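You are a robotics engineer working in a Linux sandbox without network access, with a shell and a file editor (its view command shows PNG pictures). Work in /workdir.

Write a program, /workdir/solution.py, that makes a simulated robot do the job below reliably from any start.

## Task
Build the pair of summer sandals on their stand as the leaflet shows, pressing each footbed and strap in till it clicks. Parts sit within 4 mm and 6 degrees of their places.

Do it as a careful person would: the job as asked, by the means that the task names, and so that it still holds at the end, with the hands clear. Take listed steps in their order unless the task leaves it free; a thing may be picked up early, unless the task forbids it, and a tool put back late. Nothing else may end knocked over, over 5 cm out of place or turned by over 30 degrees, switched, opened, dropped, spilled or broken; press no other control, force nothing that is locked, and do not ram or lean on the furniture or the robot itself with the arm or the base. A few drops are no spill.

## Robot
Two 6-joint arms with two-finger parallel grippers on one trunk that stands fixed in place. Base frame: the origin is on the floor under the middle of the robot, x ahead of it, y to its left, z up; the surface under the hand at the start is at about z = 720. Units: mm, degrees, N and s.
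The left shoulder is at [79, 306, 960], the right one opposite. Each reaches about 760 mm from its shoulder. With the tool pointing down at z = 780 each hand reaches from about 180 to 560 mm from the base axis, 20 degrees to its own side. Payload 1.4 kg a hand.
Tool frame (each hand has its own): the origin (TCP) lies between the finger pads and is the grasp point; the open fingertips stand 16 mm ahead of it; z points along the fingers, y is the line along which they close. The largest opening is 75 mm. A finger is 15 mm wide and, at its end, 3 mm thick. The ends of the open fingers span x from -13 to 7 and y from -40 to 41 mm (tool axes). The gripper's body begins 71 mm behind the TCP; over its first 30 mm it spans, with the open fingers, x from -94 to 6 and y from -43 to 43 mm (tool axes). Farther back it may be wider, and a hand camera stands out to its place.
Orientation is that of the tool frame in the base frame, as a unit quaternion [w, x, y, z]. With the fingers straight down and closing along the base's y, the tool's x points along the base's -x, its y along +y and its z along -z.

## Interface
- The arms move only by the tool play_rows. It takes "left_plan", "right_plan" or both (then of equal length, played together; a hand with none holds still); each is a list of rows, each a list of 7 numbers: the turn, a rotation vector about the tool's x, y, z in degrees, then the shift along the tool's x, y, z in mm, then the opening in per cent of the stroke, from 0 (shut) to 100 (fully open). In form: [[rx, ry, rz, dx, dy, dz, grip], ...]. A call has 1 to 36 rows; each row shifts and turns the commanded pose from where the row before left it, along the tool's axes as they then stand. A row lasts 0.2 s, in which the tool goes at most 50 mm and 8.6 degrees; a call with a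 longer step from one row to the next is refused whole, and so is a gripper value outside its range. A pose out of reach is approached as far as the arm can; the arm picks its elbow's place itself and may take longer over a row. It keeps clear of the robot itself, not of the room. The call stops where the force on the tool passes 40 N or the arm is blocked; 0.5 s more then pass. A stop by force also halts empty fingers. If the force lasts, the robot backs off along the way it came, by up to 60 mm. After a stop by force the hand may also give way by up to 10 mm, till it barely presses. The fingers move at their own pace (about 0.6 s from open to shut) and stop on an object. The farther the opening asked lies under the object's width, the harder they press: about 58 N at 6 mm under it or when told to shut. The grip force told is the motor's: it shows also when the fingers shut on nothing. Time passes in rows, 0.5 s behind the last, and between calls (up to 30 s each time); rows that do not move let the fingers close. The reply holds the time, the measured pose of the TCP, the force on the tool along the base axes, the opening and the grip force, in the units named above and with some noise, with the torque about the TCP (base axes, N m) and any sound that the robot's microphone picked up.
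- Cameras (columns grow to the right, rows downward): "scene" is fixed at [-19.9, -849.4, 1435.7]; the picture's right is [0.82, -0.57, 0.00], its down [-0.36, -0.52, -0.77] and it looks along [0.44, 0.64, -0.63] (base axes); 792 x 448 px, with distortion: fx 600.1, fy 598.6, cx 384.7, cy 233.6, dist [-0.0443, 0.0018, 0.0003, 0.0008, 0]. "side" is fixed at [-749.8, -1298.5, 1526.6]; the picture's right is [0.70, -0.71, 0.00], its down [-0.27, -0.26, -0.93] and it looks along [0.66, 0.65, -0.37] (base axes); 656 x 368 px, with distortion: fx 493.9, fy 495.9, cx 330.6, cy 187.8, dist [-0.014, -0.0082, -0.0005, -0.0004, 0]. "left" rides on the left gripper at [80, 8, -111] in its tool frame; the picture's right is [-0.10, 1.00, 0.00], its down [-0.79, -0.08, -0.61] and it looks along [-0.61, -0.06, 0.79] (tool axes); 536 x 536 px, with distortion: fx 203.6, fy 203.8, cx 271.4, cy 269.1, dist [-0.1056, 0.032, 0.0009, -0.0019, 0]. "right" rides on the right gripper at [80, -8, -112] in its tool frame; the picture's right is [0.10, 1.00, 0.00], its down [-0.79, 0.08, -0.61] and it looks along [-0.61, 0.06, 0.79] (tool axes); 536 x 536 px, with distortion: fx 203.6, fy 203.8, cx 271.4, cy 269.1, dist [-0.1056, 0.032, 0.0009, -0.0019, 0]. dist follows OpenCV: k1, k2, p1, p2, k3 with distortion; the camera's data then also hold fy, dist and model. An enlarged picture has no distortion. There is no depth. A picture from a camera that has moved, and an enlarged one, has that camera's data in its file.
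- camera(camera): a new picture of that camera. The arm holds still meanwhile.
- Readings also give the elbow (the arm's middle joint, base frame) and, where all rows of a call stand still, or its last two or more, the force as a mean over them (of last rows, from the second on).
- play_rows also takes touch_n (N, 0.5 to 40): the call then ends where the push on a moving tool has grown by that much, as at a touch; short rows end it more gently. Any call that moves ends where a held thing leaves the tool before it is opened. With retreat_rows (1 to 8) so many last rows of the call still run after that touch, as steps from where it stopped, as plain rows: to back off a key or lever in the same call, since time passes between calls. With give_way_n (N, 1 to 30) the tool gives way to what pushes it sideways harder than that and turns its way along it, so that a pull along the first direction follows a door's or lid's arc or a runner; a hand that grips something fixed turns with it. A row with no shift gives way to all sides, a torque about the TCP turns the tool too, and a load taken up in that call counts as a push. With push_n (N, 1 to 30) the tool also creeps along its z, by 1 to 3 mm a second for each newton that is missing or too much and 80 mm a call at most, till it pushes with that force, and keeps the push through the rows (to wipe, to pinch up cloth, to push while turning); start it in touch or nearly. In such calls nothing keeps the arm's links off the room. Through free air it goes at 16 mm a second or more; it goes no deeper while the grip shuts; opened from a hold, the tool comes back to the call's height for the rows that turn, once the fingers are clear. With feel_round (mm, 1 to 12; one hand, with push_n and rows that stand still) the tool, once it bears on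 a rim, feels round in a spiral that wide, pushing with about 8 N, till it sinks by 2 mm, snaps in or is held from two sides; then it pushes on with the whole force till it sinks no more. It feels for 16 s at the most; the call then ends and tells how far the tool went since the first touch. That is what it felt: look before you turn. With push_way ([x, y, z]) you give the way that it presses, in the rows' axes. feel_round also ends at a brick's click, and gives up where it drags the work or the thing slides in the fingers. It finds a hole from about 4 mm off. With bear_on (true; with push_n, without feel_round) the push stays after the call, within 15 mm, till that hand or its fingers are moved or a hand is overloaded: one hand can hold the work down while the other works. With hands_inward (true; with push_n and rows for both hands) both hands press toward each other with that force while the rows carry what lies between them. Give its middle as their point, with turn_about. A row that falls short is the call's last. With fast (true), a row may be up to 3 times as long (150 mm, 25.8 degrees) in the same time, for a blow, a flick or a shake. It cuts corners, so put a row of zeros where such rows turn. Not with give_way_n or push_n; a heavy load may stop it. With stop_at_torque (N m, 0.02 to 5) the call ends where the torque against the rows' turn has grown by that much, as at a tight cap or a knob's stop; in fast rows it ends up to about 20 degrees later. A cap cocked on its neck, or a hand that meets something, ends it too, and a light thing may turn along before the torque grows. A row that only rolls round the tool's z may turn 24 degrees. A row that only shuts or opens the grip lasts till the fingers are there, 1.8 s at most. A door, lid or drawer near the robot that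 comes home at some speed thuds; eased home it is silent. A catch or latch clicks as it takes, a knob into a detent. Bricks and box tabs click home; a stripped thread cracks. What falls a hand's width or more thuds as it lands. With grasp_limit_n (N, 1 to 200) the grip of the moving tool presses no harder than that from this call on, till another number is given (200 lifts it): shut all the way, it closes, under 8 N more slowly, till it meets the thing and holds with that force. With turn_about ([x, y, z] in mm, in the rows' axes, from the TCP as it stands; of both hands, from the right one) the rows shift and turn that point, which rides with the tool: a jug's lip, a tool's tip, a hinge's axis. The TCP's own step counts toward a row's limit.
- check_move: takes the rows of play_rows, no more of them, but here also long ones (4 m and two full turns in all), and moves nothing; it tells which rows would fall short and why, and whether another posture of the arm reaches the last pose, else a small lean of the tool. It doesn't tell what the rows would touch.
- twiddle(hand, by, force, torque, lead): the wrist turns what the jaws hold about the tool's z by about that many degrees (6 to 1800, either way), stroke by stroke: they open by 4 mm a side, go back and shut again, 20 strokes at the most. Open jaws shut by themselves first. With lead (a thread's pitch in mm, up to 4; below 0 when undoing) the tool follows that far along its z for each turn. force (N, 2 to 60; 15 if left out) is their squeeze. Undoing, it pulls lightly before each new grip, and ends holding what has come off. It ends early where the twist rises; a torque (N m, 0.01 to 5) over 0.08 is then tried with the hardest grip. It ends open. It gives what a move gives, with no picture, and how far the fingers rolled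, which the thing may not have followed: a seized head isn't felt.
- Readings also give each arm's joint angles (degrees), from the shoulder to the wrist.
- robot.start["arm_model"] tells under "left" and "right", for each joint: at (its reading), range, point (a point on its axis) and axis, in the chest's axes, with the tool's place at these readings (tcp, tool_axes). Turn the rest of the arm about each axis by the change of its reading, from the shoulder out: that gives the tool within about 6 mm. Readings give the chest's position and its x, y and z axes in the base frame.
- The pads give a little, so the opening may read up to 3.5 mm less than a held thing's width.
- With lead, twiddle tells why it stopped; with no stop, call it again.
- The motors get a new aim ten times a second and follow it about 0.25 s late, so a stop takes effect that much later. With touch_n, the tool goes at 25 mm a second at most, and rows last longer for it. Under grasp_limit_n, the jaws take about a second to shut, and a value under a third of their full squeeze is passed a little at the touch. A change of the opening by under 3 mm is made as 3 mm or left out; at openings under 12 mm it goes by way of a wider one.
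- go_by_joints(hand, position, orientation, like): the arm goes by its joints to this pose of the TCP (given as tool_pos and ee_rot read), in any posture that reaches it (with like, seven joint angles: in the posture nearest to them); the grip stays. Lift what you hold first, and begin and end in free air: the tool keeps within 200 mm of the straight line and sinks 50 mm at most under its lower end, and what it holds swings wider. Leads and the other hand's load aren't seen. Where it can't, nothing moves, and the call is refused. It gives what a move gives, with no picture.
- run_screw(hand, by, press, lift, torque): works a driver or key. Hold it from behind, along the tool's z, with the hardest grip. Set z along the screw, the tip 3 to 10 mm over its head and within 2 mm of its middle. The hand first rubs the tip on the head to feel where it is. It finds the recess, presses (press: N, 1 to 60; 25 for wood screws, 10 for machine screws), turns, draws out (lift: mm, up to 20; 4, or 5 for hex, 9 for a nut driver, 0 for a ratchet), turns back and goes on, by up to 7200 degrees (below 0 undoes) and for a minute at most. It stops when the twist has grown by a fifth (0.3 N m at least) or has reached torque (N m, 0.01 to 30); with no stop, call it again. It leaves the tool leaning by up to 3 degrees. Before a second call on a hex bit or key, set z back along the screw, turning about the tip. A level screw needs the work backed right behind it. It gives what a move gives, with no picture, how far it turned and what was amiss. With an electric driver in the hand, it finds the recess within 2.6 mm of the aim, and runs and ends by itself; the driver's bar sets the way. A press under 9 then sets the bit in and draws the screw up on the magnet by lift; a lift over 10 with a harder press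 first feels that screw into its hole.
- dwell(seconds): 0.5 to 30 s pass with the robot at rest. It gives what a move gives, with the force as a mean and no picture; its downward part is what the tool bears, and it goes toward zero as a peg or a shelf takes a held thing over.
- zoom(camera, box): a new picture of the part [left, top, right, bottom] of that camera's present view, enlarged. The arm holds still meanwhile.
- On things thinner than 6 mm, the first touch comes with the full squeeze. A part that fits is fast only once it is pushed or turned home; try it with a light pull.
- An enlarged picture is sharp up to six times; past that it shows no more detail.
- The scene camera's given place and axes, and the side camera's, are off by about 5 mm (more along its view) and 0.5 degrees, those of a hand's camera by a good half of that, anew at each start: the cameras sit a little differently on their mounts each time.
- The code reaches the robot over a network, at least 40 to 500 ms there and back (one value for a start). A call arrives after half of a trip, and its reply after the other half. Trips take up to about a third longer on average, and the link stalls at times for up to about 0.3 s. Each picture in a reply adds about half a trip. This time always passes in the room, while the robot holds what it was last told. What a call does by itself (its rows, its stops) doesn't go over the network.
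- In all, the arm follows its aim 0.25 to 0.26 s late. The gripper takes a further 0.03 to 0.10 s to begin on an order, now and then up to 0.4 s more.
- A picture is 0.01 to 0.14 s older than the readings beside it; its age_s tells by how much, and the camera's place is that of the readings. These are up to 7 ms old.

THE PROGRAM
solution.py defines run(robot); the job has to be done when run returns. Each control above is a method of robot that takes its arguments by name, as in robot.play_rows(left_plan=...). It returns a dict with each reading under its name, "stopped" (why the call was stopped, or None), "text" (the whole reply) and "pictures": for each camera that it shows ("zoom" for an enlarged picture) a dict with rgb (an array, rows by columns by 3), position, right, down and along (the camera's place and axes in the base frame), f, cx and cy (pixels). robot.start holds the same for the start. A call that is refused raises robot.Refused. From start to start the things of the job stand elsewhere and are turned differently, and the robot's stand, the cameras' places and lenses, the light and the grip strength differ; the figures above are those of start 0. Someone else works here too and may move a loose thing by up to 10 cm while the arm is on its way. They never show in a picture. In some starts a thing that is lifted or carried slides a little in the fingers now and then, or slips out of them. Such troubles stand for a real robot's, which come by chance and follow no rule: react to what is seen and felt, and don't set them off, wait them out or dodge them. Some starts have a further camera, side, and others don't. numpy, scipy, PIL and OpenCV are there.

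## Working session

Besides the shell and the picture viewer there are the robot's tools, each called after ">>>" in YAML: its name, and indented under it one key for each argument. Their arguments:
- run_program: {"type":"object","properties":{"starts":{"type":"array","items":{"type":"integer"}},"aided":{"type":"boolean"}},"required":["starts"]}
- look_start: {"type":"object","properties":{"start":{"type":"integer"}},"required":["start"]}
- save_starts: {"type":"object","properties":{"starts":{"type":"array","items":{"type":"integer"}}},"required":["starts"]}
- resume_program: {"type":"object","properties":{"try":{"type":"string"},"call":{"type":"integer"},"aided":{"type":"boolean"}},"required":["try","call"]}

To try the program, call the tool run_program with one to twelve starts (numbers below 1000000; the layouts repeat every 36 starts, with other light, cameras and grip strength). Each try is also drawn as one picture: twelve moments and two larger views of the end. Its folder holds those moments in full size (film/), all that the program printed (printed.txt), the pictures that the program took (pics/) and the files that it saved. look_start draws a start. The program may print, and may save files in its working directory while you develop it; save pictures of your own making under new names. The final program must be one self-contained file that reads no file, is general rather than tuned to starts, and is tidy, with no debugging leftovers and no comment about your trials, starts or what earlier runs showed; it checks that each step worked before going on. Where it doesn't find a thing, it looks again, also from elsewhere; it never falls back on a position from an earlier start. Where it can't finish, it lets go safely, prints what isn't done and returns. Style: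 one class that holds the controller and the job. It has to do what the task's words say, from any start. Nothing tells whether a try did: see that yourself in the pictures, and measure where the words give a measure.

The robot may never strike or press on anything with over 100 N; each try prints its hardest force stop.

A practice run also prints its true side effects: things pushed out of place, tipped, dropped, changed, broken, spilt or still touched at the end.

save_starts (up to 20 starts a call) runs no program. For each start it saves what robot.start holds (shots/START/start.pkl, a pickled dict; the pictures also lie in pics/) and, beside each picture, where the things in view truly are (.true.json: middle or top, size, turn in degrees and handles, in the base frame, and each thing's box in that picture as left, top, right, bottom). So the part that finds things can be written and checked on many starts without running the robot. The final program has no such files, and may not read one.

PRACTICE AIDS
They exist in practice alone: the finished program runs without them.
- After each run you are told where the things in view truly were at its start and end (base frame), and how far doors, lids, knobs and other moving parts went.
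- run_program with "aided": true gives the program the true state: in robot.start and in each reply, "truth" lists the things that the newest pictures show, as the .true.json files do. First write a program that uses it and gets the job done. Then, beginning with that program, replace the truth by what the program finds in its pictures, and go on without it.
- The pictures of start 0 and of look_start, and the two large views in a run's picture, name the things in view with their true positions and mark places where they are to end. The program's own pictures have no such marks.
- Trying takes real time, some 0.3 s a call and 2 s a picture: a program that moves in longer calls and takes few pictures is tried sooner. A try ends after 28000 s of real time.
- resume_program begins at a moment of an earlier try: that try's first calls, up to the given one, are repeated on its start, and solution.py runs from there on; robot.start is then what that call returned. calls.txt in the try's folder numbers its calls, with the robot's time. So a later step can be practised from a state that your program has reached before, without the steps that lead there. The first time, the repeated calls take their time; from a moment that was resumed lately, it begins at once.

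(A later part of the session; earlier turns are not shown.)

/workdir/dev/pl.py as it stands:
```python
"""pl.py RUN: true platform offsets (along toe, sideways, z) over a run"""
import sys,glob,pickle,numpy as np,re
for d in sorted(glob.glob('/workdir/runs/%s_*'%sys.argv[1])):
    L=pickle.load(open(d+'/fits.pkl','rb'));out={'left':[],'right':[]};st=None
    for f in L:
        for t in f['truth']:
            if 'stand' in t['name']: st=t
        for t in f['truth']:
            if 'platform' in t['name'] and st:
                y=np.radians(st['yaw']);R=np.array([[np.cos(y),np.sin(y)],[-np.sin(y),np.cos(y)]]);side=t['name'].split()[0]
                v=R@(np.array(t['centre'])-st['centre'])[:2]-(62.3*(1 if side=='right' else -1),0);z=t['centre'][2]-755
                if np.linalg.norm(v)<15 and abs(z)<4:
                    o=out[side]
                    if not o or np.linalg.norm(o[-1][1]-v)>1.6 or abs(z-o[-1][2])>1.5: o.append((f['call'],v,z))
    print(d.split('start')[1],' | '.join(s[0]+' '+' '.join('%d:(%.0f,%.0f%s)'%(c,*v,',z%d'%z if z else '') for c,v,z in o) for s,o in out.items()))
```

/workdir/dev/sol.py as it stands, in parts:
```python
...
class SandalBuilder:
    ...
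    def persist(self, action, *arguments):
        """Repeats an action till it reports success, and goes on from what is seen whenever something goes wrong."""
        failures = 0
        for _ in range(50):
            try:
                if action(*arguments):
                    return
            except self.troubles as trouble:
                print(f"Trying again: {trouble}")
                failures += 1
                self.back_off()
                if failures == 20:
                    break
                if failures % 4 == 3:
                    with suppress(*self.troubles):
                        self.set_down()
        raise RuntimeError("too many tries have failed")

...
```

```bash
cd /workdir; cat src/a_geometry.py src/b_shapes.py
```

```text
"""Builds a pair of summer sandals on their stand with two arms and their hand cameras."""
from contextlib import suppress
from functools import lru_cache
from itertools import chain, islice, permutations, product, tee
from types import SimpleNamespace as Record

import cv2
import numpy as np
from scipy.spatial.transform import Rotation

# ----------------------------------------------------------------------------- poses (mm, degrees)


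def pose(turn=(0, 0, 0), shift=(0, 0, 0)):
    """The 4 x 4 pose of a rotation vector and a shift; both may be stacks."""
    turn, shift = np.broadcast_arrays(np.asarray(turn, float), np.asarray(shift, float))
    T = np.zeros(turn.shape[:-1] + (4, 4))
    matrices = Rotation.from_rotvec(np.radians(turn).reshape(-1, 3)).as_matrix()
    T[..., :3, :3] = matrices.reshape(turn.shape + (3,))
    T[..., :3, 3] = shift
    T[..., 3, 3] = 1
    return T


def at(x=0, y=0, z=0):
    return pose(shift=np.stack(np.broadcast_arrays(x, y, z), -1))


def turned(x=0, y=0, z=0):
    return pose(np.stack(np.broadcast_arrays(x, y, z), -1))


def step(v):
    """The pose of six numbers, the turn first."""
    v = np.asarray(v, float)
    return pose(v[..., :3], v[..., 3:])


def numbers(T):
    """The reverse of step."""
    turn = Rotation.from_matrix(T[..., :3, :3].reshape(-1, 3, 3)).as_rotvec(degrees=True)
    return np.concatenate([turn.reshape(T.shape[:-2] + (3,)), T[..., :3, 3]], -1)


inv = np.linalg.inv
norm = np.linalg.norm


def apply(T, points):
    return np.asarray(points, float) @ np.swapaxes(T[..., :3, :3], -1, -2) + (
        T[..., None, :3, 3] if T.ndim > 2 else T[:3, 3])


def unit(v):
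    return v / (norm(v, axis=-1, keepdims=True) + 1e-12)


def between(A, B, parts):
    """Poses on the straight way from A to B, at these fractions of it."""
    return A @ step(np.multiply.outer(parts, numbers(inv(A) @ B)))


def apart(A, B):
    """The angle and the distance between two poses."""
    v = numbers(inv(A) @ B)
    return norm(v[..., :3], axis=-1), norm(v[..., 3:], axis=-1)


# ----------------------------------------------------------------------------- the arms

SIDE = {"left": 1, "right": -1}
JOINT_LOW = np.array([-148, -88, 2, -88, 2, -118.0])
JOINT_HIGH = np.array([173, 118, 175, 88, 178, 118.0])
UPPER_ARM, FOREARM = 264, np.hypot(245, 60)
FLANGE = pose((0, 180, 0), (-44, 0, -166.3))


def links(hand, q):
    """The frames of the six links and of the tool at the joint angles q (the shoulder's first)."""
    s, q = SIDE[hand], np.moveaxis(np.asarray(q, float), -1, 0)
    frames = [at(60, 300 * s, 960) @ turned(z=-s * q[0])]
    for link in (at(20) @ turned(y=q[1]), at(z=264) @ turned(y=q[2] - 90), at(245, 0, 60) @ turned(y=q[3] - 90),
                 at(z=-74) @ turned(x=s * (q[4] - 90)), turned(z=s * q[5]), FLANGE):
        frames.append(frames[-1] @ link)
    return frames


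def joints(hand, T):
    """The joint angles for tool poses, and the room left to the nearest limit (below 0: out of reach)."""
    s, x, z = SIDE[hand], T[..., :3, 0], T[..., :3, 2]
    wrist = T[..., :3, 3] - 44 * x - 166.3 * z - (60, 300 * s, 960)
    yaw = np.arctan2(wrist[..., 1], wrist[..., 0])
    c, n = np.cos(yaw), np.sin(yaw)
    z_out, z_side = z[..., 0] * c + z[..., 1] * n, z[..., 1] * c - z[..., 0] * n
    x_out, x_side = x[..., 0] * c + x[..., 1] * n, x[..., 1] * c - x[..., 0] * n
    pitch, swing = np.arctan2(-z_out, -z[..., 2]), np.arcsin(np.clip(z_side, -1, 1))
    out = np.hypot(wrist[..., 0], wrist[..., 1]) - 20 + 74 * np.sin(pitch)
    up = wrist[..., 2] + 74 * np.cos(pitch)
    span = np.hypot(out, up)
    bend = np.arccos(np.clip((span ** 2 - UPPER_ARM ** 2 - FOREARM ** 2) / (2 * UPPER_ARM * FOREARM), -1, 1))
    shoulder = np.arctan2(out, up) - np.arctan2(FOREARM * np.sin(bend), UPPER_ARM + FOREARM * np.cos(bend))
    elbow = bend + np.arctan2(60, 245)
    roll = np.arctan2(-x_side * np.cos(swing) - (x_out * np.sin(pitch) + x[..., 2] * np.cos(pitch)) * np.sin(swing),
                      x[..., 2] * np.sin(pitch) - x_out * np.cos(pitch))
    q = np.degrees(np.stack([-s * yaw, shoulder, elbow, (pitch - shoulder - elbow) % (2 * np.pi) - np.pi,
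                             np.pi / 2 + s * swing, s * roll], -1))
    return q, np.minimum(np.minimum(q - JOINT_LOW, JOINT_HIGH - q).min(-1), (UPPER_ARM + FOREARM - span) / 1.5)


# ----------------------------------------------------------------------------- shapes, made of six-sided cells

FELT, TABLE, WOOD, PRINT, CORK, SOLE, TAN, BRASS, SHINE, RED, WHITE, BLUE, GREY, OTHER = range(14)
FACES = np.array([[0, 1, 2, 3], [4, 5, 6, 7], [0, 1, 5, 4], [1, 2, 6, 5], [2, 3, 7, 6], [3, 0, 4, 7]])


def along_edges(starts, ends, spacing):
    """Evenly spaced points on line segments, and the segments' directions there."""
    starts, ends = starts.reshape(-1, 3), ends.reshape(-1, 3)
    counts = np.round(norm(ends - starts, axis=1) / spacing + 0.2).astype(int)
    index = np.repeat(np.arange(len(counts)), counts)
    parts = (np.arange(len(index)) - np.repeat(np.cumsum(counts) - counts, counts) + 0.5) / counts[index]
    return starts[index] + (ends - starts)[index] * parts[:, None], unit(ends - starts)[index]


def loft(sections, material, spacing=None, ribs=False):
    """A solid through a row of quadrilaterals; with a spacing, its edges are looked for in pictures."""
    sections = np.asarray(sections, float)
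    corners = np.concatenate([sections[:-1], sections[1:]], 1)
    faces, centres = corners[:, FACES], corners.mean(1)
    normals = unit(np.cross(faces[:, :, 2] - faces[:, :, 0], faces[:, :, 3] - faces[:, :, 1]))
    normals *= np.sign(((faces.mean(2) - centres[:, None]) * normals).sum(-1))[..., None]
    rings = sections if ribs else sections[[0, -1]]
    points, tangents = along_edges(np.concatenate([sections[:-1], rings]),
                                   np.concatenate([sections[1:], np.roll(rings, 1, 1)]), spacing or 1e9)
    return Record(corners=corners, centres=centres, radii=norm(corners - centres[:, None], axis=2).max(1),
                  normals=normals, offsets=(normals * faces.mean(2)).sum(-1), points=points, tangents=tangents,
                  materials=np.full(len(corners), material))


def join(shapes):
    shapes = list(shapes)
    return Record(**{key: np.concatenate([vars(s)[key] for s in shapes]) for key in vars(shapes[0])})


def placed(shape, T):
    normals = shape.normals @ T[:3, :3].T
    return Record(**{**vars(shape), "corners": apply(T, shape.corners), "centres": apply(T, shape.centres),
                     "normals": normals, "offsets": shape.offsets + normals @ T[:3, 3],
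                     "points": apply(T, shape.points), "tangents": shape.tangents @ T[:3, :3].T})


def block(x, y, levels, material, spacing=None):
    """An upright block about (x, y); each level gives a height and the half sizes there."""
    signs = ((-1, -1), (1, -1), (1, 1), (-1, 1))
    return loft([[(x + i * a, y + j * b, z) for i, j in signs] for z, a, b in levels], material, spacing)


def resting(shape, turn):
    """The pose in which a shape that is turned like this just touches z = 0."""
    return at(z=-apply(turn, shape.corners)[..., 2].min()) @ turn


def cast(shape, rays):
    """Depth, material and normal where rays from the origin first meet a shape."""
    i, j = np.nonzero((shape.centres ** 2).sum(1) - (rays @ shape.centres.T) ** 2 < shape.radii ** 2)
    rate = np.einsum("pkj,pj->pk", shape.normals[j], rays[i]) + 1e-12
    depths = shape.offsets[j] / rate
    entries = np.where(rate < 0, depths, -np.inf)
    entry = entries.max(1)
    hits = np.nonzero((entry < np.where(rate > 0, depths, np.inf).min(1)) & (entry > 0))[0]
    hits = hits[np.argsort(-entry[hits])]
    depth, material, normal = np.full(len(rays), 1e4), np.full(len(rays), OTHER), np.zeros((len(rays), 3))
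    depth[i[hits]], material[i[hits]] = entry[hits], shape.materials[j[hits]]
    normal[i[hits]] = shape.normals[j[hits], entries[hits].argmax(1)]
    return depth, material, normal


def clearance(shape, points, radii=0.0, enough=20.0):
    """How far a set of balls stays off a shape."""
    radii = np.broadcast_to(radii, points.shape[:-1]).ravel()
    points = points.reshape(-1, 3)
    room = (radii.max() + enough)
    near = np.nonzero((shape.corners.min(1) < points.max(0) + room).all(1)
                      & (shape.corners.max(1) > points.min(0) - room).all(1))[0]
    centres = shape.centres[near]
    squares = (points ** 2).sum(1)[:, None] - 2 * points @ centres.T + (centres ** 2).sum(1)
    i, j = np.nonzero(squares < (shape.radii[near] + radii[:, None] + enough) ** 2)
    gaps = (np.einsum("pkj,pj->pk", shape.normals[near[j]], points[i]) - shape.offsets[near[j]]).max(1)
    gaps = np.maximum(gaps, np.sqrt(np.abs(squares[i, j])) - shape.radii[near[j]])
    return (gaps - radii[i]).min(initial=enough)


# The sole of the right sandal from heel to toe: y, x of its inner side, x of its outer side.
SOLE_OUTLINE = np.array([
    (-117.4, -7.9, 10.8), (-111.3, -18.3, 20.1), (-105.5, -23.1, 24.8), (-95, -27.5, 29.3), (-83, -29.6, 31.0),
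    (-60, -26.0, 30.2), (-40, -23.1, 29.7), (-24, -21.9, 29.7), (-12, -23.6, 30.6), (5, -29.2, 33.5),
    (20, -35.2, 36.9), (33, -40.7, 40.4), (42, -43.0, 41.0), (60, -45.1, 38.9), (78, -47.7, 35.9),
    (89.6, -45.5, 29.2), (99.5, -42.1, 21.7), (109.7, -35.3, 9.6), (115.5, -27.1, -0.8), (117.3, -21.9, -5.6)])
PINS = ((30.7, -83.5), (101, -83.5), (36.5, -107), (96, -107), (16.5, 97.5), (96, 98.7))
TABLE_Z, FELT_Z = 720, 729
STAND_TOP, SANDAL_OFFSET = 14, 65
PLATFORM_TOP, RECESS_FLOOR, SOCKET_TOP, SOCKET_FLOOR = 24, 20, 20.2, 6
FOOTBED_TOP, FOOTBED_INSET = 12, 4
TANG, STRAP_WIDTH, STRAP_WALL = 17.0, 19.9, 2.6
# For each strap: the x and y of its middle in the right sandal, half its span, and its arch's height.
STRAPS = {
    "red": Record(x=-6.55, y=81.15, half=46.75, rise=33.5, material=RED),
    "white": Record(x=-0.75, y=38.95, half=48.75, rise=50.3, material=WHITE),
    "blue": Record(x=2.9, y=-7.3, half=38.15, rise=71.0, material=BLUE)}
# A finger from its tip to its root: z, x of its front and back edges, y of its inner and outer faces.
FINGER = np.array([(16, 6, -3.7, 0, 2.5), (14.8, 6, -7, 0, 3.1), (-11, 6.5, -29, 0.7, 7.3),
                   (-26, 6.7, -42, 1.6, 13.2), (-38, 6, -54, 1.5, 17), (-48, 6, -72, 1.7, 20),
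                   (-55, 6, -90, 2, 22), (-71, 6, -94, 2, 24)])


def sole_ring(mirror, inset, z):
    """The sole's outline, drawn in by inset: up its outer side and down its inner side."""
    y, inner, outer = SOLE_OUTLINE.T
    ring = np.concatenate([np.c_[outer, y], np.c_[inner, y][::-1]])
    normals = unit(np.roll(ring, -1, 0) - ring) @ [[0, -1], [1, 0]]
    mitres = normals + np.roll(normals, 1, 0)
    ring = ring - inset * mitres / (mitres * normals).sum(1, keepdims=True)
    return np.c_[ring * (mirror, 1), np.full(len(ring), z)]


def sole_slab(mirror, lower, upper, material, spacing=None):
    """A layer in the sole's shape; lower and upper give the inset and the height of its faces."""
    low, high, n = sole_ring(mirror, *lower), sole_ring(mirror, *upper), len(SOLE_OUTLINE)
    return loft(np.stack([low[:n], high[:n], high[::-1][:n], low[::-1][:n]], 1), material, spacing)


def top_edges(shape):
    """The shape with only the edges on its top to be looked for."""
    on_top = shape.points[:, 2] > shape.corners[..., 2].max() - 0.01
    return Record(**{**vars(shape), "points": shape.points[on_top], "tangents": shape.tangents[on_top]})


def stand_shape():
    shapes = [block(0, 0, [(0, 131, 131), (STAND_TOP - 1.2, 131, 131)], WOOD, 9),
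              block(0, 0, [(STAND_TOP - 1.2, 131, 131), (STAND_TOP, 129.8, 129.8)], WOOD)]
    for mirror in (1, -1):
        mark = top_edges(sole_slab(mirror, (0, STAND_TOP - 0.5), (0, STAND_TOP + 0.02), PRINT, 9))
        shapes.append(placed(mark, at(mirror * SANDAL_OFFSET)))
        shapes += [block(mirror * x, y, [(STAND_TOP, 3.7, 3.7), (STAND_TOP + 9, 2.2, 2.2)], BRASS) for x, y in PINS]
    return join(shapes)


def socket_shape():
    """A brass socket; what is looked for is the shiny ring round its mouth, but for the rounded corners."""
    shapes = [block(0, 0, [(2, 5, 10.9), (SOCKET_TOP - 0.4, 5, 10.9)], BRASS)]
    for a, b, top, material in ((5, 10.9, SOCKET_TOP, SHINE), (3.7, 9.65, SOCKET_TOP + 0.02, BRASS)):
        shapes.append(top_edges(block(0, 0, [(SOCKET_TOP - 0.4, a, b), (top, a, b)], material, 5)))
    return join(shapes)


def platform_shape(mirror):
    rim = np.stack([sole_ring(mirror, *corner) for corner in
                    ((-0.2, RECESS_FLOOR), (-0.2, PLATFORM_TOP), (1.4, PLATFORM_TOP), (3.3, RECESS_FLOOR))], 1)
    shapes = [sole_slab(mirror, (-0.2, 0), (-0.2, 4.7), SOLE, 7),
              sole_slab(mirror, (-0.2, 4.7), (-0.2, RECESS_FLOOR), CORK),
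              top_edges(loft(np.concatenate([rim, rim[:1]]), CORK, 7))]
    return join(shapes + [placed(socket_shape(), at(mirror * strap.x + end * strap.half, strap.y))
                          for strap in STRAPS.values() for end in (1, -1)])


def footbed_shape(mirror):
    return join([sole_slab(mirror, (FOOTBED_INSET + 1.3, 0), (FOOTBED_INSET, 1.3), TAN, 5),
                 sole_slab(mirror, (FOOTBED_INSET, 1.3), (FOOTBED_INSET, 10.2), TAN),
                 sole_slab(mirror, (FOOTBED_INSET, 10.2), (FOOTBED_INSET + 1.8, FOOTBED_TOP), TAN, 5)])


def arch(strap, count):
    """Points and outward normals of the middle of a strap's wall; x runs along its span, z up from the tangs."""
    angles = np.linspace(0, np.pi, 2001)
    line = np.c_[strap.half * np.sign(np.cos(angles)) * np.abs(np.cos(angles)) ** 0.8,
                 0 * angles, strap.rise * np.abs(np.sin(angles)) ** 0.8]
    lengths = np.r_[0, np.cumsum(norm(np.diff(line, axis=0), axis=1))]
    index = np.minimum(np.searchsorted(lengths, np.linspace(0, lengths[-1], count)), len(line) - 1)
    return line[index], np.cross((0, 1, 0), unit(np.gradient(line, axis=0)))[index]


def strap_shape(strap):
    line, normals = arch(strap, 25)
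    sections = [line + normals * i * STRAP_WALL / 2 + (0, j * STRAP_WIDTH / 2, 0)
                for i, j in ((1, 1), (1, -1), (-1, -1), (-1, 1))]
    levels = [(-TANG, 0.7, 6.8), (1.2 - TANG, 1.35, 7.4), (0, 1.35, 7.4)]
    return join([loft(np.stack(sections, 1), strap.material, 4, ribs=True)]
                + [block(end * strap.half, 0, levels, BRASS, 2.5) for end in (1, -1)])


def gripper_shape(opening, spacing=None):
    shapes = [block(-44, 0, [(-101, 50, 43), (-71, 50, 43)], GREY)]
    for side in (1, -1):
        sections = np.array([[(x, side * (opening / 2 + y), z) for x, y in
                              ((front, inner), (front, outer), (back, outer), (back, inner))]
                             for z, front, back, inner, outer in FINGER])
        shapes += [loft(sections[:4], GREY, spacing), loft(sections[3:], GREY)]
    return join(shapes)


def board_shape():
    """The felt board with its strap holders; the origin lies on the felt."""
    shapes = [block(0, 0, [(-9, 440, 165), (-0.1, 440, 165)], WOOD, 25), block(0, 0, [(-1, 435, 160), (0, 435, 160)], FELT, 25)]
    for side in (1, -1):
        for end in (1, -1):
            shapes += [block(side * x + end * STRAPS[name].half, -135, [(0, 7, 11), (8, 7, 11)], WOOD)
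                       for name, x in (("blue", 255), ("white", 380))]
            shapes.append(block(side * 418, 45 + end * STRAPS["red"].half, [(0, 11, 7), (8, 11, 7)], WOOD))
    return join(shapes)


def heap_shape(places):
    """A dome over these places of the table, for a heap of cloth."""
    centre, angles = places.mean(0), np.linspace(0, 2 * np.pi, 25)
    ways = np.c_[np.cos(angles), np.sin(angles)]
    directions = unit(places - centre)
    radii = [norm(places - centre, axis=1)[directions @ way > 0.996].max(initial=20) for way in ways]
    profile = ((0.05, 0), (1, 0), (0.8, 70), (0.05, 125))
    return loft([[(*(centre + part * radius * way), TABLE_Z + z) for part, z in profile]
                 for radius, way in zip(radii, ways)], OTHER)


def limb_balls(hand, q, camera):
    """Balls that cover the arm from the elbow to the gripper's motor, with the camera and its stick."""
    frames = links(hand, q)
    stick = np.linspace((-15, 0, -150), camera, 9)
    groups = ((frames[2], np.linspace((0, 0, 0), (245, 0, 60), 7), 45), (frames[3], [(0, 0, -37), (45, 0, -74)], 40),
              (frames[6], np.linspace((-44, 0, -112), (-44, 0, -166), 4), 33), (frames[6], stick[:-1], 10),
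              (frames[6], stick[-1:], 20))
    return (np.concatenate([apply(T, centres) for T, centres, _ in groups], -2),
            np.concatenate([[radius] * len(centres) for _, centres, radius in groups]))


@lru_cache
def gripper_balls(opening):
    """Points over the skin of the gripper, dense at the fingertips, and the room to keep round each."""
    body, *fingers = gripper_shape(opening).corners
    grid = np.array([(x, y, z) for x in np.linspace(-94, 6, 8) for y in np.linspace(-43, 43, 7) for z in (-71, -101)])
    fingers = np.array(fingers)
    points = np.concatenate([along_edges(fingers[:, :4], fingers[:, 4:], 3.5)[0], fingers[:, :4].reshape(-1, 3), grid,
                             along_edges(fingers[:, :4], np.roll(fingers[:, :4], 1, 1), 9)[0]])
    return points, np.clip(-points[:, 2] / 50, 0, 1.5)


# ----------------------------------------------------------------------------- ways to hold the parts


def hold(T, width, gap, away, cost, skew=np.eye(4)):
    """A tool pose in a part's frame, the width held, the play to open by, and the way that the hand comes from.

    With a skew the hand comes at the part askew, and the part turns square to the fingers as they shut.
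    """
    return Record(T=skew @ T, square=T, width=width, opening=width + gap, away=np.array(away, float), cost=cost)


def way_out(T, held):
    """The way, level or straight up, in which the hand leaves a part that it has put down at T."""
    away = T[:3, :3] @ held.away
    return unit(away * ((0, 0, 1) if away[2] > 0.7 else (1, 1, 0)))


def tip_at(attitude, point, direction):
    """The tool pose of this attitude whose fingertips reach just as far as point, along direction."""
    tips = apply(attitude, [(6, 0, 15.5), (-4.6, 0, 15.5)])
    middle = tips.mean(0)
    return at(*(point - middle - np.asarray(direction) * ((tips - middle) @ direction).max())) @ attitude


def sole_holds(mirror, inset, level, stations):
    """Across a sole's narrow part, with the fingertips level above its underside."""
    holds = []
    for rank, y in enumerate(stations):
        inner, outer = (np.interp([y - 8, y + 8], SOLE_OUTLINE[:, 0], SOLE_OUTLINE[:, k]) for k in (1, 2))
        middle, width = mirror * (inner + outer) / 2, (outer - inner).mean() - 2 * inset
        point = np.array([middle.mean(), y, level])
        for yaw, lean in product((90, -90), range(-21, 57, 7)):
            attitude = turned(z=yaw - np.degrees((middle[1] - middle[0]) / 16)) @ turned(y=180 - lean)
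            T, cost = tip_at(attitude, point, (0, 0, -1)), rank + (lean / 25) ** 2
            holds += [hold(T, width, 18, (0, 0, 1), cost), hold(T, width, 9, (0, 0, 1), cost + 2)]
            if lean > 40:
                holds += [hold(T, width, 21, (0, 0, 1), cost + 10 + abs(skew) / 2, at(*point) @ turned(z=skew) @ at(*-point))
                          for skew in (-16, -9, 9, 16)]
    return holds


def pinch(point, normal, swing, depth):
    """The tool pose that takes a strap's wall by its faces, with the fingertips depth past its middle line."""
    wall = np.eye(4)
    wall[:3, :3] = np.c_[np.cross(normal, (0, 1, 0)), normal, (0, 1, 0)]
    return tip_at(wall @ turned(y=-swing), point + (0, depth, 0) + wall[:3, 0] * 6 * np.tan(np.radians(18 - swing)), (0, 1, 0))


def strap_holds(strap):
    """By the two edges of the crown or from either side by the faces of the wall; in need, at a leg or a tang."""
    holds, (line, normals) = [], arch(strap, 13)
    for half_turn in (turned(), turned(z=180)):
        for k, lean in chain(product([6], range(-45, 46, 15)), product((1, 3, 9, 11), (-30, 0, 30))):
            T = half_turn @ at(*line[k]) @ turned(y=np.degrees(np.arctan2(*normals[k, ::2])))
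            holds.append(hold(T @ turned(y=180 - lean) @ at(5, 0, -4), STRAP_WIDTH, 14, T[:3, 2], (lean / 30) ** 2 + 20 * (k != 6)))
        for yaw, lean in product((90, -90), (-25, 0, 25, 50)):
            T = tip_at(turned(z=yaw) @ turned(y=-lean), np.array([strap.half, 0, -3]), (0, 0, 1))
            holds.append(hold(half_turn @ T, STRAP_WALL, 18, (0, 0, -1), 20))
        for k, flip, swing, depth in product((6, 1, 3, 9, 11), (1, -1), range(-35, 56, 10), (6, 2)):
            holds.append(hold(half_turn @ pinch(line[k], flip * normals[k], swing, depth), STRAP_WALL, 18,
                              -half_turn[:3, 1], 1 + ((swing - 15) / 25) ** 2 + 2 * (depth < 4) + (k != 6)))
    return holds


def askew_pinches(strap):
    """Pinches all along the wall and askew to it, for a strap that has come to lie where it is hard to get at."""
    holds, (line, normals) = [], arch(strap, 13)
    for k, flip, swing in product(range(13), (1, -1), range(-35, 66, 12)):
        T, tangent = pinch(line[k], flip * normals[k], swing, 2), np.cross(normals[k], (0, 1, 0))
        for yaw, roll, half_turn in product((0, -20, 20, -40, 40), (0, -25, 25), (turned(), turned(z=180))):
            skew = half_turn @ at(*line[k]) @ turned(y=yaw) @ pose(roll * tangent) @ at(*-line[k]) @ half_turn
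            holds.append(hold(half_turn @ T, STRAP_WALL, 20 + 0.5 * abs(yaw) + 0.4 * abs(roll),
                              -(skew @ half_turn)[:3, 1], 4 + abs(yaw) / 8 + abs(roll) / 5, skew))
    return holds
```

```bash
cd /workdir; cat dev/hooks.py; cat dev/exp.py; cat dev/build.sh; cat dev/ck.py; cat dev/lg.py; cat dev/ov.py; df -h /workdir | tail -1; nproc; free -g | head -2
```

```text
# ---- dev hooks
import pickle,time,sys,os,gzip,traceback
np.set_printoptions(precision=1,suppress=True,linewidth=170)
DROP=[None];DROP_RATE=[0];LOG=[];CALLS=[0];TRUTH=[[]];PICS=[0];ROWS=[];TIME=[0]
class Spy:
    def __init__(s,r): s.r=r;s.start=r.start;s.Refused=r.Refused
    def __getattr__(s,n):
        f=getattr(s.r,n)
        def g(**k):
            if DROP[0] is not None and n=='play_rows':
                key=[a for a in k if 'plan' in a][0];R=k[key]
                if DROP[0][0]<len(R):
                    i,wide=DROP[0];DROP[0]=None;print('   [%d] TEST DROP at row %d of %d'%(CALLS[0]+1,i,len(R)))
                    R=[list(x) for x in R[:i+3]]
                    for x in R[i:]: x[6]=wide
                    g(**{**k,key:R});r=g(**{key:[[0.]*7]});r['stopped']='the held thing left the tool (test)';return r
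                DROP[0][0]-=len(R)
            r=f(**k);CALLS[0]+=1;TIME[0]=r.get('t',TIME[0])
            if r.get('pictures'):
                PICS[0]+=1
                if 'truth' in r: TRUTH[0]=r['truth']
            if n=='play_rows':
                h=[h for h in SIDE if h+'_plan' in k][0]
                ROWS.append(dict(call=CALLS[0],hand=h,rows=np.array(k[h+'_plan']),opt={a:b for a,b in k.items() if 'plan' not in a},stopped=r['stopped'],heard=r.get('heard'),**{a[len(h)+1:]:b for a,b in r.items() if a.startswith(h)}))
            if 'out of reach' in r['text']: print('   [%d] SHORT'%CALLS[0],[l[l.find('(')+1:][:90] for l in r['text'].split('\n') if 'out of reach' in l])
            if r.get('heard') or r['stopped']: print('   [%d]'%CALLS[0],'HEARD %s'%r['heard'] if r.get('heard') else '',(r['stopped'] or '')[:70],[r.get(h+'_ft_force') for h in SIDE if h+'_plan' in k])
            return r
        return g
_picture=picture
def picture(d):
    p=_picture(d);p.data=d;p.call=CALLS[0];p.n=PICS[0]
    if d['rgb'].shape[:2]==MAP_SIZE: cv2.imwrite('ov%d.jpg'%CALLS[0],d['rgb'][...,::-1],[1,95]);p.n=-CALLS[0]
    return p
_fit=fit;CUR=['',{}]
def fit(pic,shape,guess,cov,around,rng):
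    r=_fit(pic,shape,guess,cov,around,rng)
    print('   [%d] fit %s q=%.2f n=%d d='%(pic.call,CUR[0],r.quality,r.count),numbers(inv(guess)@r.Z))
    e=visible_edges(pic,shape,r.Z,around)
    LOG.append(dict(call=pic.call,n=pic.n,name=CUR[0],guess=guess,cov=cov,Z=r.Z,q=r.quality,count=r.count,uv=pixels(pic,apply(r.Z,e.points)).astype(np.float32),signed=e.signed,
       cam={k:pic.data[k] for k in('f','cx','cy')},truth=TRUTH[0],**CUR[1]))
    return r
def wrap(name,before=None,after=None):
    f=getattr(SandalBuilder,name)
    def g(s,*a,**k):
        if before: before(s,*a)
        r=f(s,*a,**k)
        if after: after(s,r,*a)
        return r
    setattr(SandalBuilder,name,g)
def snapshot(s,arm,t):
    return dict(C=s.camera(arm),hand=arm.hand,index=[i for i,x in enumerate(s.things) if x is t],poses=[s.where(x) if s.known(x) else None for x in s.things],arms=[(a.q.copy(),a.opening,s.tool(a),a.mount) for a in s.arms],held=t is not None and hasattr(t.holder,'hand'))
def _l(s,arm,t,*a): CUR[0]=arm.hand[0]+':'+t.name;CUR[1]=snapshot(s,arm,t)
def _f(s,arm): CUR[0]=arm.hand[0]+':fingers';CUR[1]=snapshot(s,arm,None)
def _r(s,view,t,*a): CUR[0]='ov:'+t.name;CUR[1]=snapshot(s,view.arm,t);CUR[1]['C']=view.camera
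def truth_name(t):
    w=t['name'].split();return w[-1] if w[-1] in('stand','board') else w[0]+' '+w[-1]
def truth_miss(s,th):
    c=[t for t in TRUTH[0] if truth_name(t)==th.name]
    if not c or not s.known(th): return ''
    P=th.shape.corners.reshape(-1,3);m=apply(s.where(th),(P.min(0)+P.max(0))/2)
    t=min(c,key=lambda t:norm(t['centre']-m));return 'off truth %s'%(m-t['centre'])
def _la(s,r,arm,t,*a):
    if r and t.kind!='board': print('        ',truth_miss(s,t))
wrap('look',_l,_la);wrap('look_at_fingers',_f);wrap('recognise',_r,lambda s,r,v,t,*a:r and print('  FOUND',t.name,s.where(t)[:3,3],truth_miss(s,t)))
def say(*a): print('[%d t=%d]'%(CALLS[0],TIME[0]),*a)
wrap('overview',lambda s,arm,spot:say('OVERVIEW',arm.hand,spot))
wrap('confirm',lambda s,t:say('CONFIRM',t.name),lambda s,r,t:print('   sure',t.sure))
wrap('locate',lambda s,t:say('LOCATE',t.name))
wrap('back_off',lambda s:say('BACK OFF'))
wrap('take',lambda s,arm,p,h:say('TAKE',arm.hand,p.name,'at',s.where(p)[:3,3],'w',round(h.width,1),'toolz',np.round((s.where(p)@h.T)[:3,2]*10),'cost',round(h.cost,1),'q',s.solve(arm,s.where(p)@h.T)[0].round()))
wrap('put',lambda s,arm,g:say('PUT',arm.hand,arm.load.name,g.seat.side if g.seat else 'REST %s'%g.T[:3,3],'opening',arm.opening,'toolz',np.round((g.T@s.hold_in(arm).T)[:3,2]*10),'cost',round(g.cost,1),'q',s.solve(arm,g.T@s.hold_in(arm).T)[0].round()))
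wrap('straighten',lambda s,arm,p,h,o:say('STRAIGHTEN',arm.hand,p.name,np.array(s.misses(p,o))),lambda s,r,arm,p,h,o:print('   now',np.array(s.misses(p,o))))
wrap('recheck',None,lambda s,r,e,p:p.seat and print('   plat',np.array(s.misses(p,p.seat))))
wrap('press',lambda s,p,*a:say('PRESS',p.name,np.array(a[0])),lambda s,r,*a:print('   clicked',r))
wrap('is_in',None,lambda s,r,p,seat,*a:(lambda T:norm(T[:3,3])<30 and (p.seat is None or not r) and print('   is_in',r,numbers(T@turned(z=180*(T[0,0]<0)))))(inv(s.where(seat.parent)@seat.T)@s.where(p)))
DRNG=np.random.default_rng()
def _route(s,r,arm,T):
    DROP[0]=None
    if r is not None and arm.load is not None and DRNG.random()<DROP_RATE[0]*(1 if arm.load.strap else 0.7):
        DROP[0]=[int(DRNG.integers(len(r))),min(100,(arm.opening+9)/0.75)]
wrap('route',None,_route)
SC=[0]
wrap('settle',lambda *a:SC.__setitem__(0,CALLS[0]),lambda s,r,arm,T,*a:CALLS[0]>SC[0] and print('   settle %.1f%s after %d'%(norm(numbers(inv(s.tool(arm))@T)),'B%d'%arm.force[2] if arm.force[2]>BEARING else '',CALLS[0]-SC[0])))
def _cp(s,*a):
    os.makedirs('cp',exist_ok=True);say('CHECKPOINT')
    with gzip.open('cp/%d.pkl'%CALLS[0],'wb',1) as f: pickle.dump({k:v for k,v in vars(s).items() if k not in('robot','troubles')},f)
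wrap('choose',_cp);wrap('advance',lambda s,*a:(setattr(s,'task',a),_cp(s)))
_print=print
OUT=[None]
def print(*a,**k):
    _print(*a,**k)
    if OUT[0] and a and isinstance(a[0],str) and (a[0].startswith(('Trying again','Withdrawing','Stopping','Not done','Both'))): _print('[%d]'%CALLS[0],*a,file=OUT[0])
def run(robot):
    t0=time.process_time();OUT[0]=sys.stdout;sys.stdout=open('log.txt','w',buffering=1)
    if RESUME:
        s=SandalBuilder.__new__(SandalBuilder);vars(s).update(pickle.load(gzip.open(RESUME)));s.robot=Spy(robot);s.troubles=(RuntimeError,robot.Refused);s.survey=lambda:True;CALLS[0]=int(RESUME.split('/')[-1][:-4])
    else: s=SandalBuilder(Spy(robot))
    try: experiment(s,robot)
    except Exception: traceback.print_exc(file=sys.stdout);_print(traceback.format_exc()[-400:],file=OUT[0])
    import resource;print('calls',CALLS[0],'cpu',round(time.process_time()-t0),'MB',resource.getrusage(0).ru_maxrss//1000)
    for a in s.arms: print(a.hand,s.state[a.slot])
    pickle.dump(LOG,open('fits.pkl','wb'));pickle.dump(ROWS,open('rows.pkl','wb'));sys.stdout=OUT[0]
RESUME=None
DROP_RATE[0]=0.35
def experiment(s,robot): s.build()
cd /workdir; cat src/[a-z]_*.py > dev/sol.py; cat dev/sol.py dev/hooks.py dev/exp.py > solution.py
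import sys,pickle,gzip,glob,time,numpy as np
exec(open('/workdir/dev/sol.py').read())
np.set_printoptions(precision=1,suppress=True,linewidth=170)
def load(run,call,fresh=True):
    d=sorted(glob.glob('/workdir/runs/%s*'%run.replace('s','_start')),key=len)[0]
    s=SandalBuilder.__new__(SandalBuilder);vars(s).update(pickle.load(gzip.open(d+'/cp/%d.pkl'%call)))
    if fresh:
        n=SandalBuilder(Record(start=pickle.load(open('/workdir/shots/0/start.pkl','rb')),Refused=KeyError))
        for a,b in zip(s.things,n.things):
            a.holds=b.holds;a.spare_holds=b.spare_holds
            for k,v in vars(b).items(): vars(a).setdefault(k,v)
    return s
"""lg.py RUN [from [to]] [-a]: compact log"""
import sys,glob,re
a=[x for x in sys.argv[1:] if x[0]!='-'];full='-a' in sys.argv
d=sorted(glob.glob('/workdir/runs/%s*'%a[0].replace('s','_start')),key=len)[0];lo=int(a[1]) if len(a)>1 else 0;hi=int(a[2]) if len(a)>2 else 1e9
call=0;line=''
def flush():
    global line
    if line: print(line)
    line=''
for l in open(d+'/log.txt'):
    l=re.sub(r'\[ +','[',re.sub(r' +',' ',l.strip()));m=re.match(r'\[(\d+)',l)
    if m: call=int(m[1])
    if not lo<=call<=hi or 'CHECKP' in l: continue
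    f=re.match(r'\[(\d+)\] fit (\S+):(.*) q=(\S+) n=(\d+) d= (.*)',l)
    if f:
        if full: flush();line='  '+l
        elif f[2]!='ov':
            v=[float(x) for x in f[6].strip('[]').split()];dd=sum(x*x for x in v)**.5
            n=''.join(w[0] for w in f[3].split()) if ' ' in f[3] else f[3][:2].upper()
            line+=' %s:%s%s/%s%s'%(f[2],n,f[4][1:],f[5],'!%d'%dd if dd>3 else '')
    elif l.startswith('off truth'):
        if full: line+=' T'+l[10:]
    elif l.startswith('settle'):
        w=l.split();line+=' s%s(%s)'%(w[1],w[3])
    elif l.startswith(('sure','clicked','is_in','plat ','now ')) or 'HEARD' in l: line+=' '+l.replace('is_in ','in:')
    elif 'touched' in l or 'grown' in l: line+=' <touch>'
    elif l: flush();line=l
flush()
"""ov.py RUN COLS W call[r]...: fit overlays -> /tmp/a.png"""
import sys,glob,pickle,cv2,numpy as np
from mont import mont
def rundir(r): return sorted(glob.glob('/workdir/runs/%s*'%r.replace('s','_start')),key=len)[0]
def image(d,e):
    fs=sorted(glob.glob(d+'/pics/*_zoom.png'),key=lambda f:int(f.split('/')[-1][:-9]))
    return cv2.imread(d+'/ov%d.jpg'%-e['n'] if e['n']<0 else fs[e['n']-1])[...,::-1].copy()
if __name__=='__main__':
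    d=rundir(sys.argv[1]);L=pickle.load(open(d+'/fits.pkl','rb'));ims=[]
    for c in sys.argv[4:]:
        raw=c.endswith('r');c=int(c.rstrip('r'));c=min((e['call'] for e in L),key=lambda k:abs(k-c))
        e=max([e for e in L if e['call']==c],key=lambda e:e['q']);im=((image(d,e)/255.)**.75*255).astype(np.uint8)
        if not raw:
            for u,s in zip(e['uv'],e['signed']): cv2.circle(im,tuple(np.round(u).astype(int).tolist()),1,(0,255,0) if s else (255,0,255),-1)
        cv2.putText(im,'%d %s %.2f'%(c,e['name'],e['q']),(4,16),0,.6,(255,255,0),2);ims.append(im)
    mont(ims,'/tmp/a.png',int(sys.argv[2]),int(sys.argv[3]))
/dev/vda        252G   12G   71G  14% /
2
               total        used        free      shared  buff/cache   available
Mem:               3           0           3           0           0           3
```

```bash
cd /workdir; for r in runs/024_*; do echo "== $r"; grep -h "Trying again\|Stopping\|Both sand\|Not done\|Withdrawing" $r/log.txt | sed 's/Trying again: //' | sort | uniq -c | sort -rn | head -8; tail -3 $r/log.txt | head -1 | cut -c1-100; done
```

```text
== runs/024_start13
      3 the red strap slipped out of the fingers
      1 the right arm was held up on its way
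      1 Stopping: can't find the right platform
      1 Not done: red strap (left sandal), red strap (right sandal), white strap (left sandal), white strap (right sandal), blue strap (left sandal), blue strap (right sandal), the last check
calls 597 cpu 154 MB 554
== runs/024_start14
      1 the left platform slipped out of the fingers
      1 the left arm was held up on its way
      1 Both sandals are built.
calls 860 cpu 170 MB 530
== runs/024_start16
      1 the right footbed slipped out of the fingers
      1 the red strap slipped out of the fingers
      1 the red strap isn't where it was
      1 the left footbed slipped out of the fingers
      1 the left arm was held up on its way
      1 Both sandals are built.
calls 1015 cpu 204 MB 552
== runs/024_start19
      3 the blue strap slipped out of the fingers
      1 the white strap can't be put down as it is held
      1 the right footbed slipped out of the fingers
      1 the left platform doesn't go in
      1 the left footbed slipped out of the fingers
      1 Both sandals are built.
calls 1236 cpu 227 MB 531
== runs/024_start21
     17 the fingers missed the left footbed
      2 the left footbed didn't click
      1 the left footbed slipped out of the fingers
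      1 Stopping: too many tries have failed
      1 Not done: left footbed (left sandal), red strap (left sandal), red strap (right sandal), white strap (left sandal), white strap (right sandal), blue strap (left sandal), blue strap (right sandal), the last check
calls 764 cpu 159 MB 551
== runs/024_start23
      1 the right arm was held up on its way
      1 the red strap slipped out of the fingers
      1 the left platform slipped out of the fingers
      1 Withdrawing: the right arm is held up
      1 Stopping: can't find the right platform
      1 Not done: white strap (left sandal), white strap (right sandal), blue strap (left sandal), blue strap (right sandal), the last check
calls 632 cpu 158 MB 523
== runs/024_start26
      2 the white strap slipped out of the fingers
      2 the red strap slipped out of the fingers
      2 the left platform slipped out of the fingers
      1 the red strap isn't where it was
      1 the left footbed slipped out of the fingers
      1 the blue strap slipped out of the fingers
      1 Both sandals are built.
calls 1112 cpu 216 MB 573
== runs/024_start27
      2 the red strap slipped out of the fingers
      1 the white strap slipped out of the fingers
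      1 the right platform slipped out of the fingers
      1 the right arm was held up on its way
      1 the left footbed slipped out of the fingers
      1 the left arm was held up on its way
      1 Stopping: can't find the right platform
      1 Not done: white strap (left sandal), blue strap (left sandal), blue strap (right sandal), the last check
calls 1018 cpu 258 MB 552
== runs/024_start28
calls 263 cpu 66 MB 531
== runs/024_start29
      3 the white strap slipped out of the fingers
      3 the right platform slipped out of the fingers
      3 the left platform slipped out of the fingers
      1 there is no room for the fingers at the red strap
      1 the red strap slipped out of the fingers
      1 the left arm was held up on its way
      1 the blue strap slipped out of the fingers
      1 no free way for the left arm
calls 1645 cpu 405 MB 551
```

```bash
cd /workdir; python3 dev/lg.py 024s19 1020 1200 | cut -c1-900
```

```text
 r:lp.59/95!5 r:lp.62/67!7
[1026 t=1719] PUT right left platform left opening 55.1 toolz [4. 1. -9.] cost 0 q [49. 35. 111. 12. 108. 48.] r:lp.79/67 r:ST.80/49 l:ST.65/97 l:ST.68/93!3 l:lp.60/105 l:lp.64/95!3 r:ST.79/49 l:ST.52/90 l:ST.67/93!3 r:lp.78/67 l:lp.59/109 l:lp.67/102!3 s0.7(2) r:ST.77/38 l:ST.60/73 l:ST.61/75 r:lp.79/63 l:lp.61/110 l:lp.75/78!8 s1.2(4) s6.6(4) r:ST.67/41 r:ST.75/15!6 l:ST.84/51 r:lp.79/65 l:lp.62/105 l:lp.70/108 in:False [2. -0.2 -0.4 -3. 6.2 4.2] s2.7(4) r:ST.75/25 l:ST.58/71 l:ST.65/72!9 r:lp.80/65 l:lp.61/115 l:lp.68/115 s1.0(3) s3.9B5(3) r:ST.72/24 l:ST.81/57 r:lp.81/65 l:lp.64/105 l:lp.66/110!3 in:False [1.3 -0.2 -0.7 -0.7 2.1 3.5] s0.6(2) r:ST.74/25 l:ST.60/72 l:ST.62/74 r:lp.80/64 l:lp.63/114 l:lp.60/115 s0.9(1) s7.2(4) r:ST.57/34 r:ST.64/38!3 l:ST.83/51 r:lp.80/64 l:lp.61/110 l:lp.68/111!3 in:False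 [2. 0.6 0.2 -3.9 7.2 4.5] s5.6(4) r:ST.80/27 l:ST.59/72 l:ST.71/65!11 r:lp.80/64 
Trying again: the left platform doesn't go in
[1134 t=1814] BACK OFF
[1135 t=1818] PUT right left platform left opening 54.7 toolz [4. 1. -9.] cost 0 q [48. 34. 114. 8. 105. 47.] r:lp.83/69 r:ST.76/38 l:ST.65/78!3 l:ST.80/82!12 l:lp.68/95 l:lp.77/92 r:ST.77/37 l:ST.65/78 l:ST.81/79!11 r:lp.82/66 l:lp.66/94 l:lp.77/95!3 s0.3(2) r:ST.61/31!8 r:ST.59/34!9 l:ST.67/72 l:ST.80/74!9 r:lp.80/63 l:lp.72/98 s1.0(3) s4.0B7(1) r:ST.60/21 r:ST.70/23!9 l:ST.83/65 r:lp.79/63 l:lp.71/91 in:False [0.5 -0.4 -0.2 -0.1 1.1 2.8] s0.5(3) r:ST.69/20 r:ST.68/23 l:ST.68/73 l:ST.79/74!9 r:lp.82/63 l:lp.73/98 s6.3B5(1) r:ST.66/20 r:ST.77/18!4 l:ST.82/64 r:lp.80/64 l:lp.73/90 in:False [1. -0.2 -0.3 -2.3 1.7 5.7] s1.0(3) r:ST.57/35 r:ST.59/38!5 l:ST.68/73 l:ST.79/75!9 r:lp.81/63 l:lp.72/94
[1185] stopped in row 7 (right hand): the force on the tool changed by as muc [[0.5, 0.9, -1.2]] r:ST.47/26 r:ST.52/24!5 l:ST.81/64 r:lp.81/63 l:lp.73/97 in:False [0.2 -0.7 -0.1 1.3 -0.9 5.5] s0.9(3) r:ST.62/24 r:ST.59/35!13 l:ST.68/73 l:ST.78/74!9 r:lp.80/64 l:lp.73/97 s0.5(1) s6.3B5(2)
```

```bash
cd /workdir; python3 dev/lg.py 024s19 900 1026 | cut -c1-700; echo ...; python3 dev/lg.py 024s19 1186 1300 | cut -c1-700; python3 dev/pl.py 024 | cut -c1-250
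```

```text
 r:bs.95/72
[903 t=1493] PUT right blue strap right opening 19.0 toolz [-0. 2. -10.] cost 0.5 q [27. 26. 104. 44. 79. -59.]
[904] TEST DROP at row 9 of 36
Trying again: the blue strap slipped out of the fingers
[905 t=1499] BACK OFF
[906 t=1500] LOCATE right platform
[906 t=1500] CONFIRM right platform r:ST.91/42 r:rp.77/179 r:ST.66/48 r:ST.74/49!4 r:rp.69/126 r:rp.68/125 r:BO.85/32 sure True
[914 t=1511] LOCATE blue strap
[914 t=1511] OVERVIEW right [316 -281]
FOUND blue strap [278.4 -299.4 738.3] off truth [-3.6 -1.2 -7.1]
[922 t=1523] CONFIRM blue strap r:bs.87/109!5 r:bs.82/148!3 r:BO.92/37 sure True
[927 t=1535] TAKE right blue strap at [277.4 -297.4 743.8] w 19.9 toolz [2. -2. -10.] cost 2.2 q [2. -2. 146. 26. 102. 50.] r:bs.93/98 s1.2(1) s0.8(1) r:bs.95/73
[936 t=1552] PUT right blue strap right opening 19.0 toolz [0. 2. -10.] cost 0.5 q [27. 26. 104. 43. 79. -59.] r:bs.95/75 r:ST.92/93 l:ST.00/0 l:bs.73/162 r:rp.68/124 r:rp.62/100!4 l:rp.72/116 r:bs.95/73 l:bs.73/156 s0.4(1) r:rp.72/96 l:rp.71/100 r:bs.95/70 l:bs.74/145 s0.5(1) r:rp.69/106 r:rp.71/110 l:rp.71/96 r:bs.98/59 l:bs.76/110 in:True [0.1 -0. -0.3 -0.2 0.5 1.6] s1.6(1) r:ST.85/117 l:ST.00/0 r:rp.69/112 r:rp.52/54!8 l:rp.69/100 l:rp.74/96 plat [0.9 1.7] r:bs.97/79 l:bs.79/129 in:True [0.3 0.2 -0.4 0.1 0. 1.4]
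[970 t=1592] PRESS blue strap [0. 0. 72.3] r:ST.83/84 r:bs.89/116 s0.9(1) [981] HEARD snap [[-0.3, 0.3, 16.9]] r:ST.83/89 r:rp.72/119 plat [1.1 1.7] clicked True
[986 t=1623] LOCATE left platform
[986 t=1623] CONFIRM left platform l:ST.95/34 l:lp.50/106!7 l:lp.53/86!12 l:ST.93/34 l:lp.55/135 l:lp.49/101!7 l:BO.67/48 sure True
[994 t=1645] LOCATE right platform
[994 t=1645] CONFIRM right platform r:ST.76/52 r:rp.63/78!3 r:rp.48/43!15 r:ST.62/54 r:ST.64/50!10 r:rp.60/107!3 r:rp.45/28!15 r:BO.75/57 sure True in:False [-2.5 4.6 -0.7 -0.5 -0.1 -6.8]
[1003 t=1666] LOCATE left platform
[1003 t=1666] CONFIRM left platform l:ST.99/58 l:lp.51/116!4 l:lp.45/123!8 l:ST.99/74 l:lp.48/118 l:lp.51/118!5 l:BO.83/55 sure True in:False [-4.1 3.7 0.4 -2.3 -2.5 -5.4]
[1012 t=1686] TAKE right left platform at [385.8 3.2 738.1] w 53.4 toolz [4. 1. -9.] cost 3.3 q [48. 36. 110. 13. 105. 47.] r:lp.54/136 r:lp.55/145!4 s1.2(1) s0.4(1) s2.1(2) r:lp.59/95!5 r:lp.62/67!7
[1026 t=1719] PUT right left platform left opening 55.1 toolz [4. 1. -9.] cost 0 q [49. 35. 111. 12. 108. 48.]
...
 r:ST.47/26 r:ST.52/24!5 l:ST.81/64 r:lp.81/63 l:lp.73/97 in:False [0.2 -0.7 -0.1 1.3 -0.9 5.5] s0.9(3) r:ST.62/24 r:ST.59/35!13 l:ST.68/73 l:ST.78/74!9 r:lp.80/64 l:lp.73/97 s0.5(1) s6.3B5(2) r:ST.64/21 r:ST.82/20!8 l:ST.84/64 r:lp.80/63 l:lp.74/90 in:False [0.9 0.2 -0.4 -1.9 1.5 5.3] s1.1(1) r:ST.45/30 r:ST.64/34!5 l:ST.66/74!3 l:ST.79/75!14 r:lp.81/63 l:lp.73/94 s0.7(1) s3.1B5(3) r:ST.74/21 l:ST.86/59 r:lp.82/64 l:lp.72/89 s3.5(2) s1.6(1) r:lp.75/129 l:lp.76/74
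[1230 t=1906] BACK OFF
Both sandals are built.
calls 1236 cpu 227 MB 531
left [-1.1 0.1 -0.3 4.1 0.8 6.6 0. -1. -0.6 3.6 0.5 1.1 0.1 -0. 0.1 1.2 0.7 -3. 0.1 0. 0.4 0.6 -0. -0. -0. -0. 0. -0. ]
right [0.4 0.4 0.1 -0.4 -1.7 -4.5 -0.1 -0.8 0.1 -0.8 -0.9 6.4 0.3 0. -0.2 -3.2 1.3 -2.8 0. 0.1 0.5 0.7 -0. 0. -0. -0. -0. 0. ]
13 l 172:(0,2,z2) 181:(0,2) | r 218:(-1,1,z3) 235:(-0,0,z1)
14 l 209:(0,-1,z1) 226:(1,1,z3) 235:(0,-0) 390:(-2,-1) | r 277:(-1,1,z1)
16 l 185:(1,0,z3) 194:(0,0) | r 228:(-1,-2) 895:(-1,-0)
19 l 160:(1,0,z1) 168:(-2,0) 1159:(0,1,z2) 1229:(0,1) | r 205:(-1,-1,z1) 510:(-1,1)
21 l 167:(1,1) 417:(-1,1) 482:(1,-1) 502:(-1,0) 639:(-3,-1) 701:(1,-2) | r 209:(-0,-1) 455:(-0,1)
23 l 200:(1,0,z3) 209:(1,0) 624:(1,-2) | r 243:(-0,1,z1)
26 l 235:(-1,-1) | r 329:(1,2)
27 l 169:(1,1,z2) 177:(1,1) 792:(-1,2) | r 254:(-1,2,z3) 300:(-0,1) 511:(2,1)
28 l 218:(-1,-1,z1) 226:(-3,-1) 252:(0,-1,z1) | r 
29 l 235:(1,0) 661:(0,-2) 773:(1,1,z1) 949:(-1,0,z2) 956:(1,-3) 1463:(-1,-2) | r 403:(-0,-0,z1)
```

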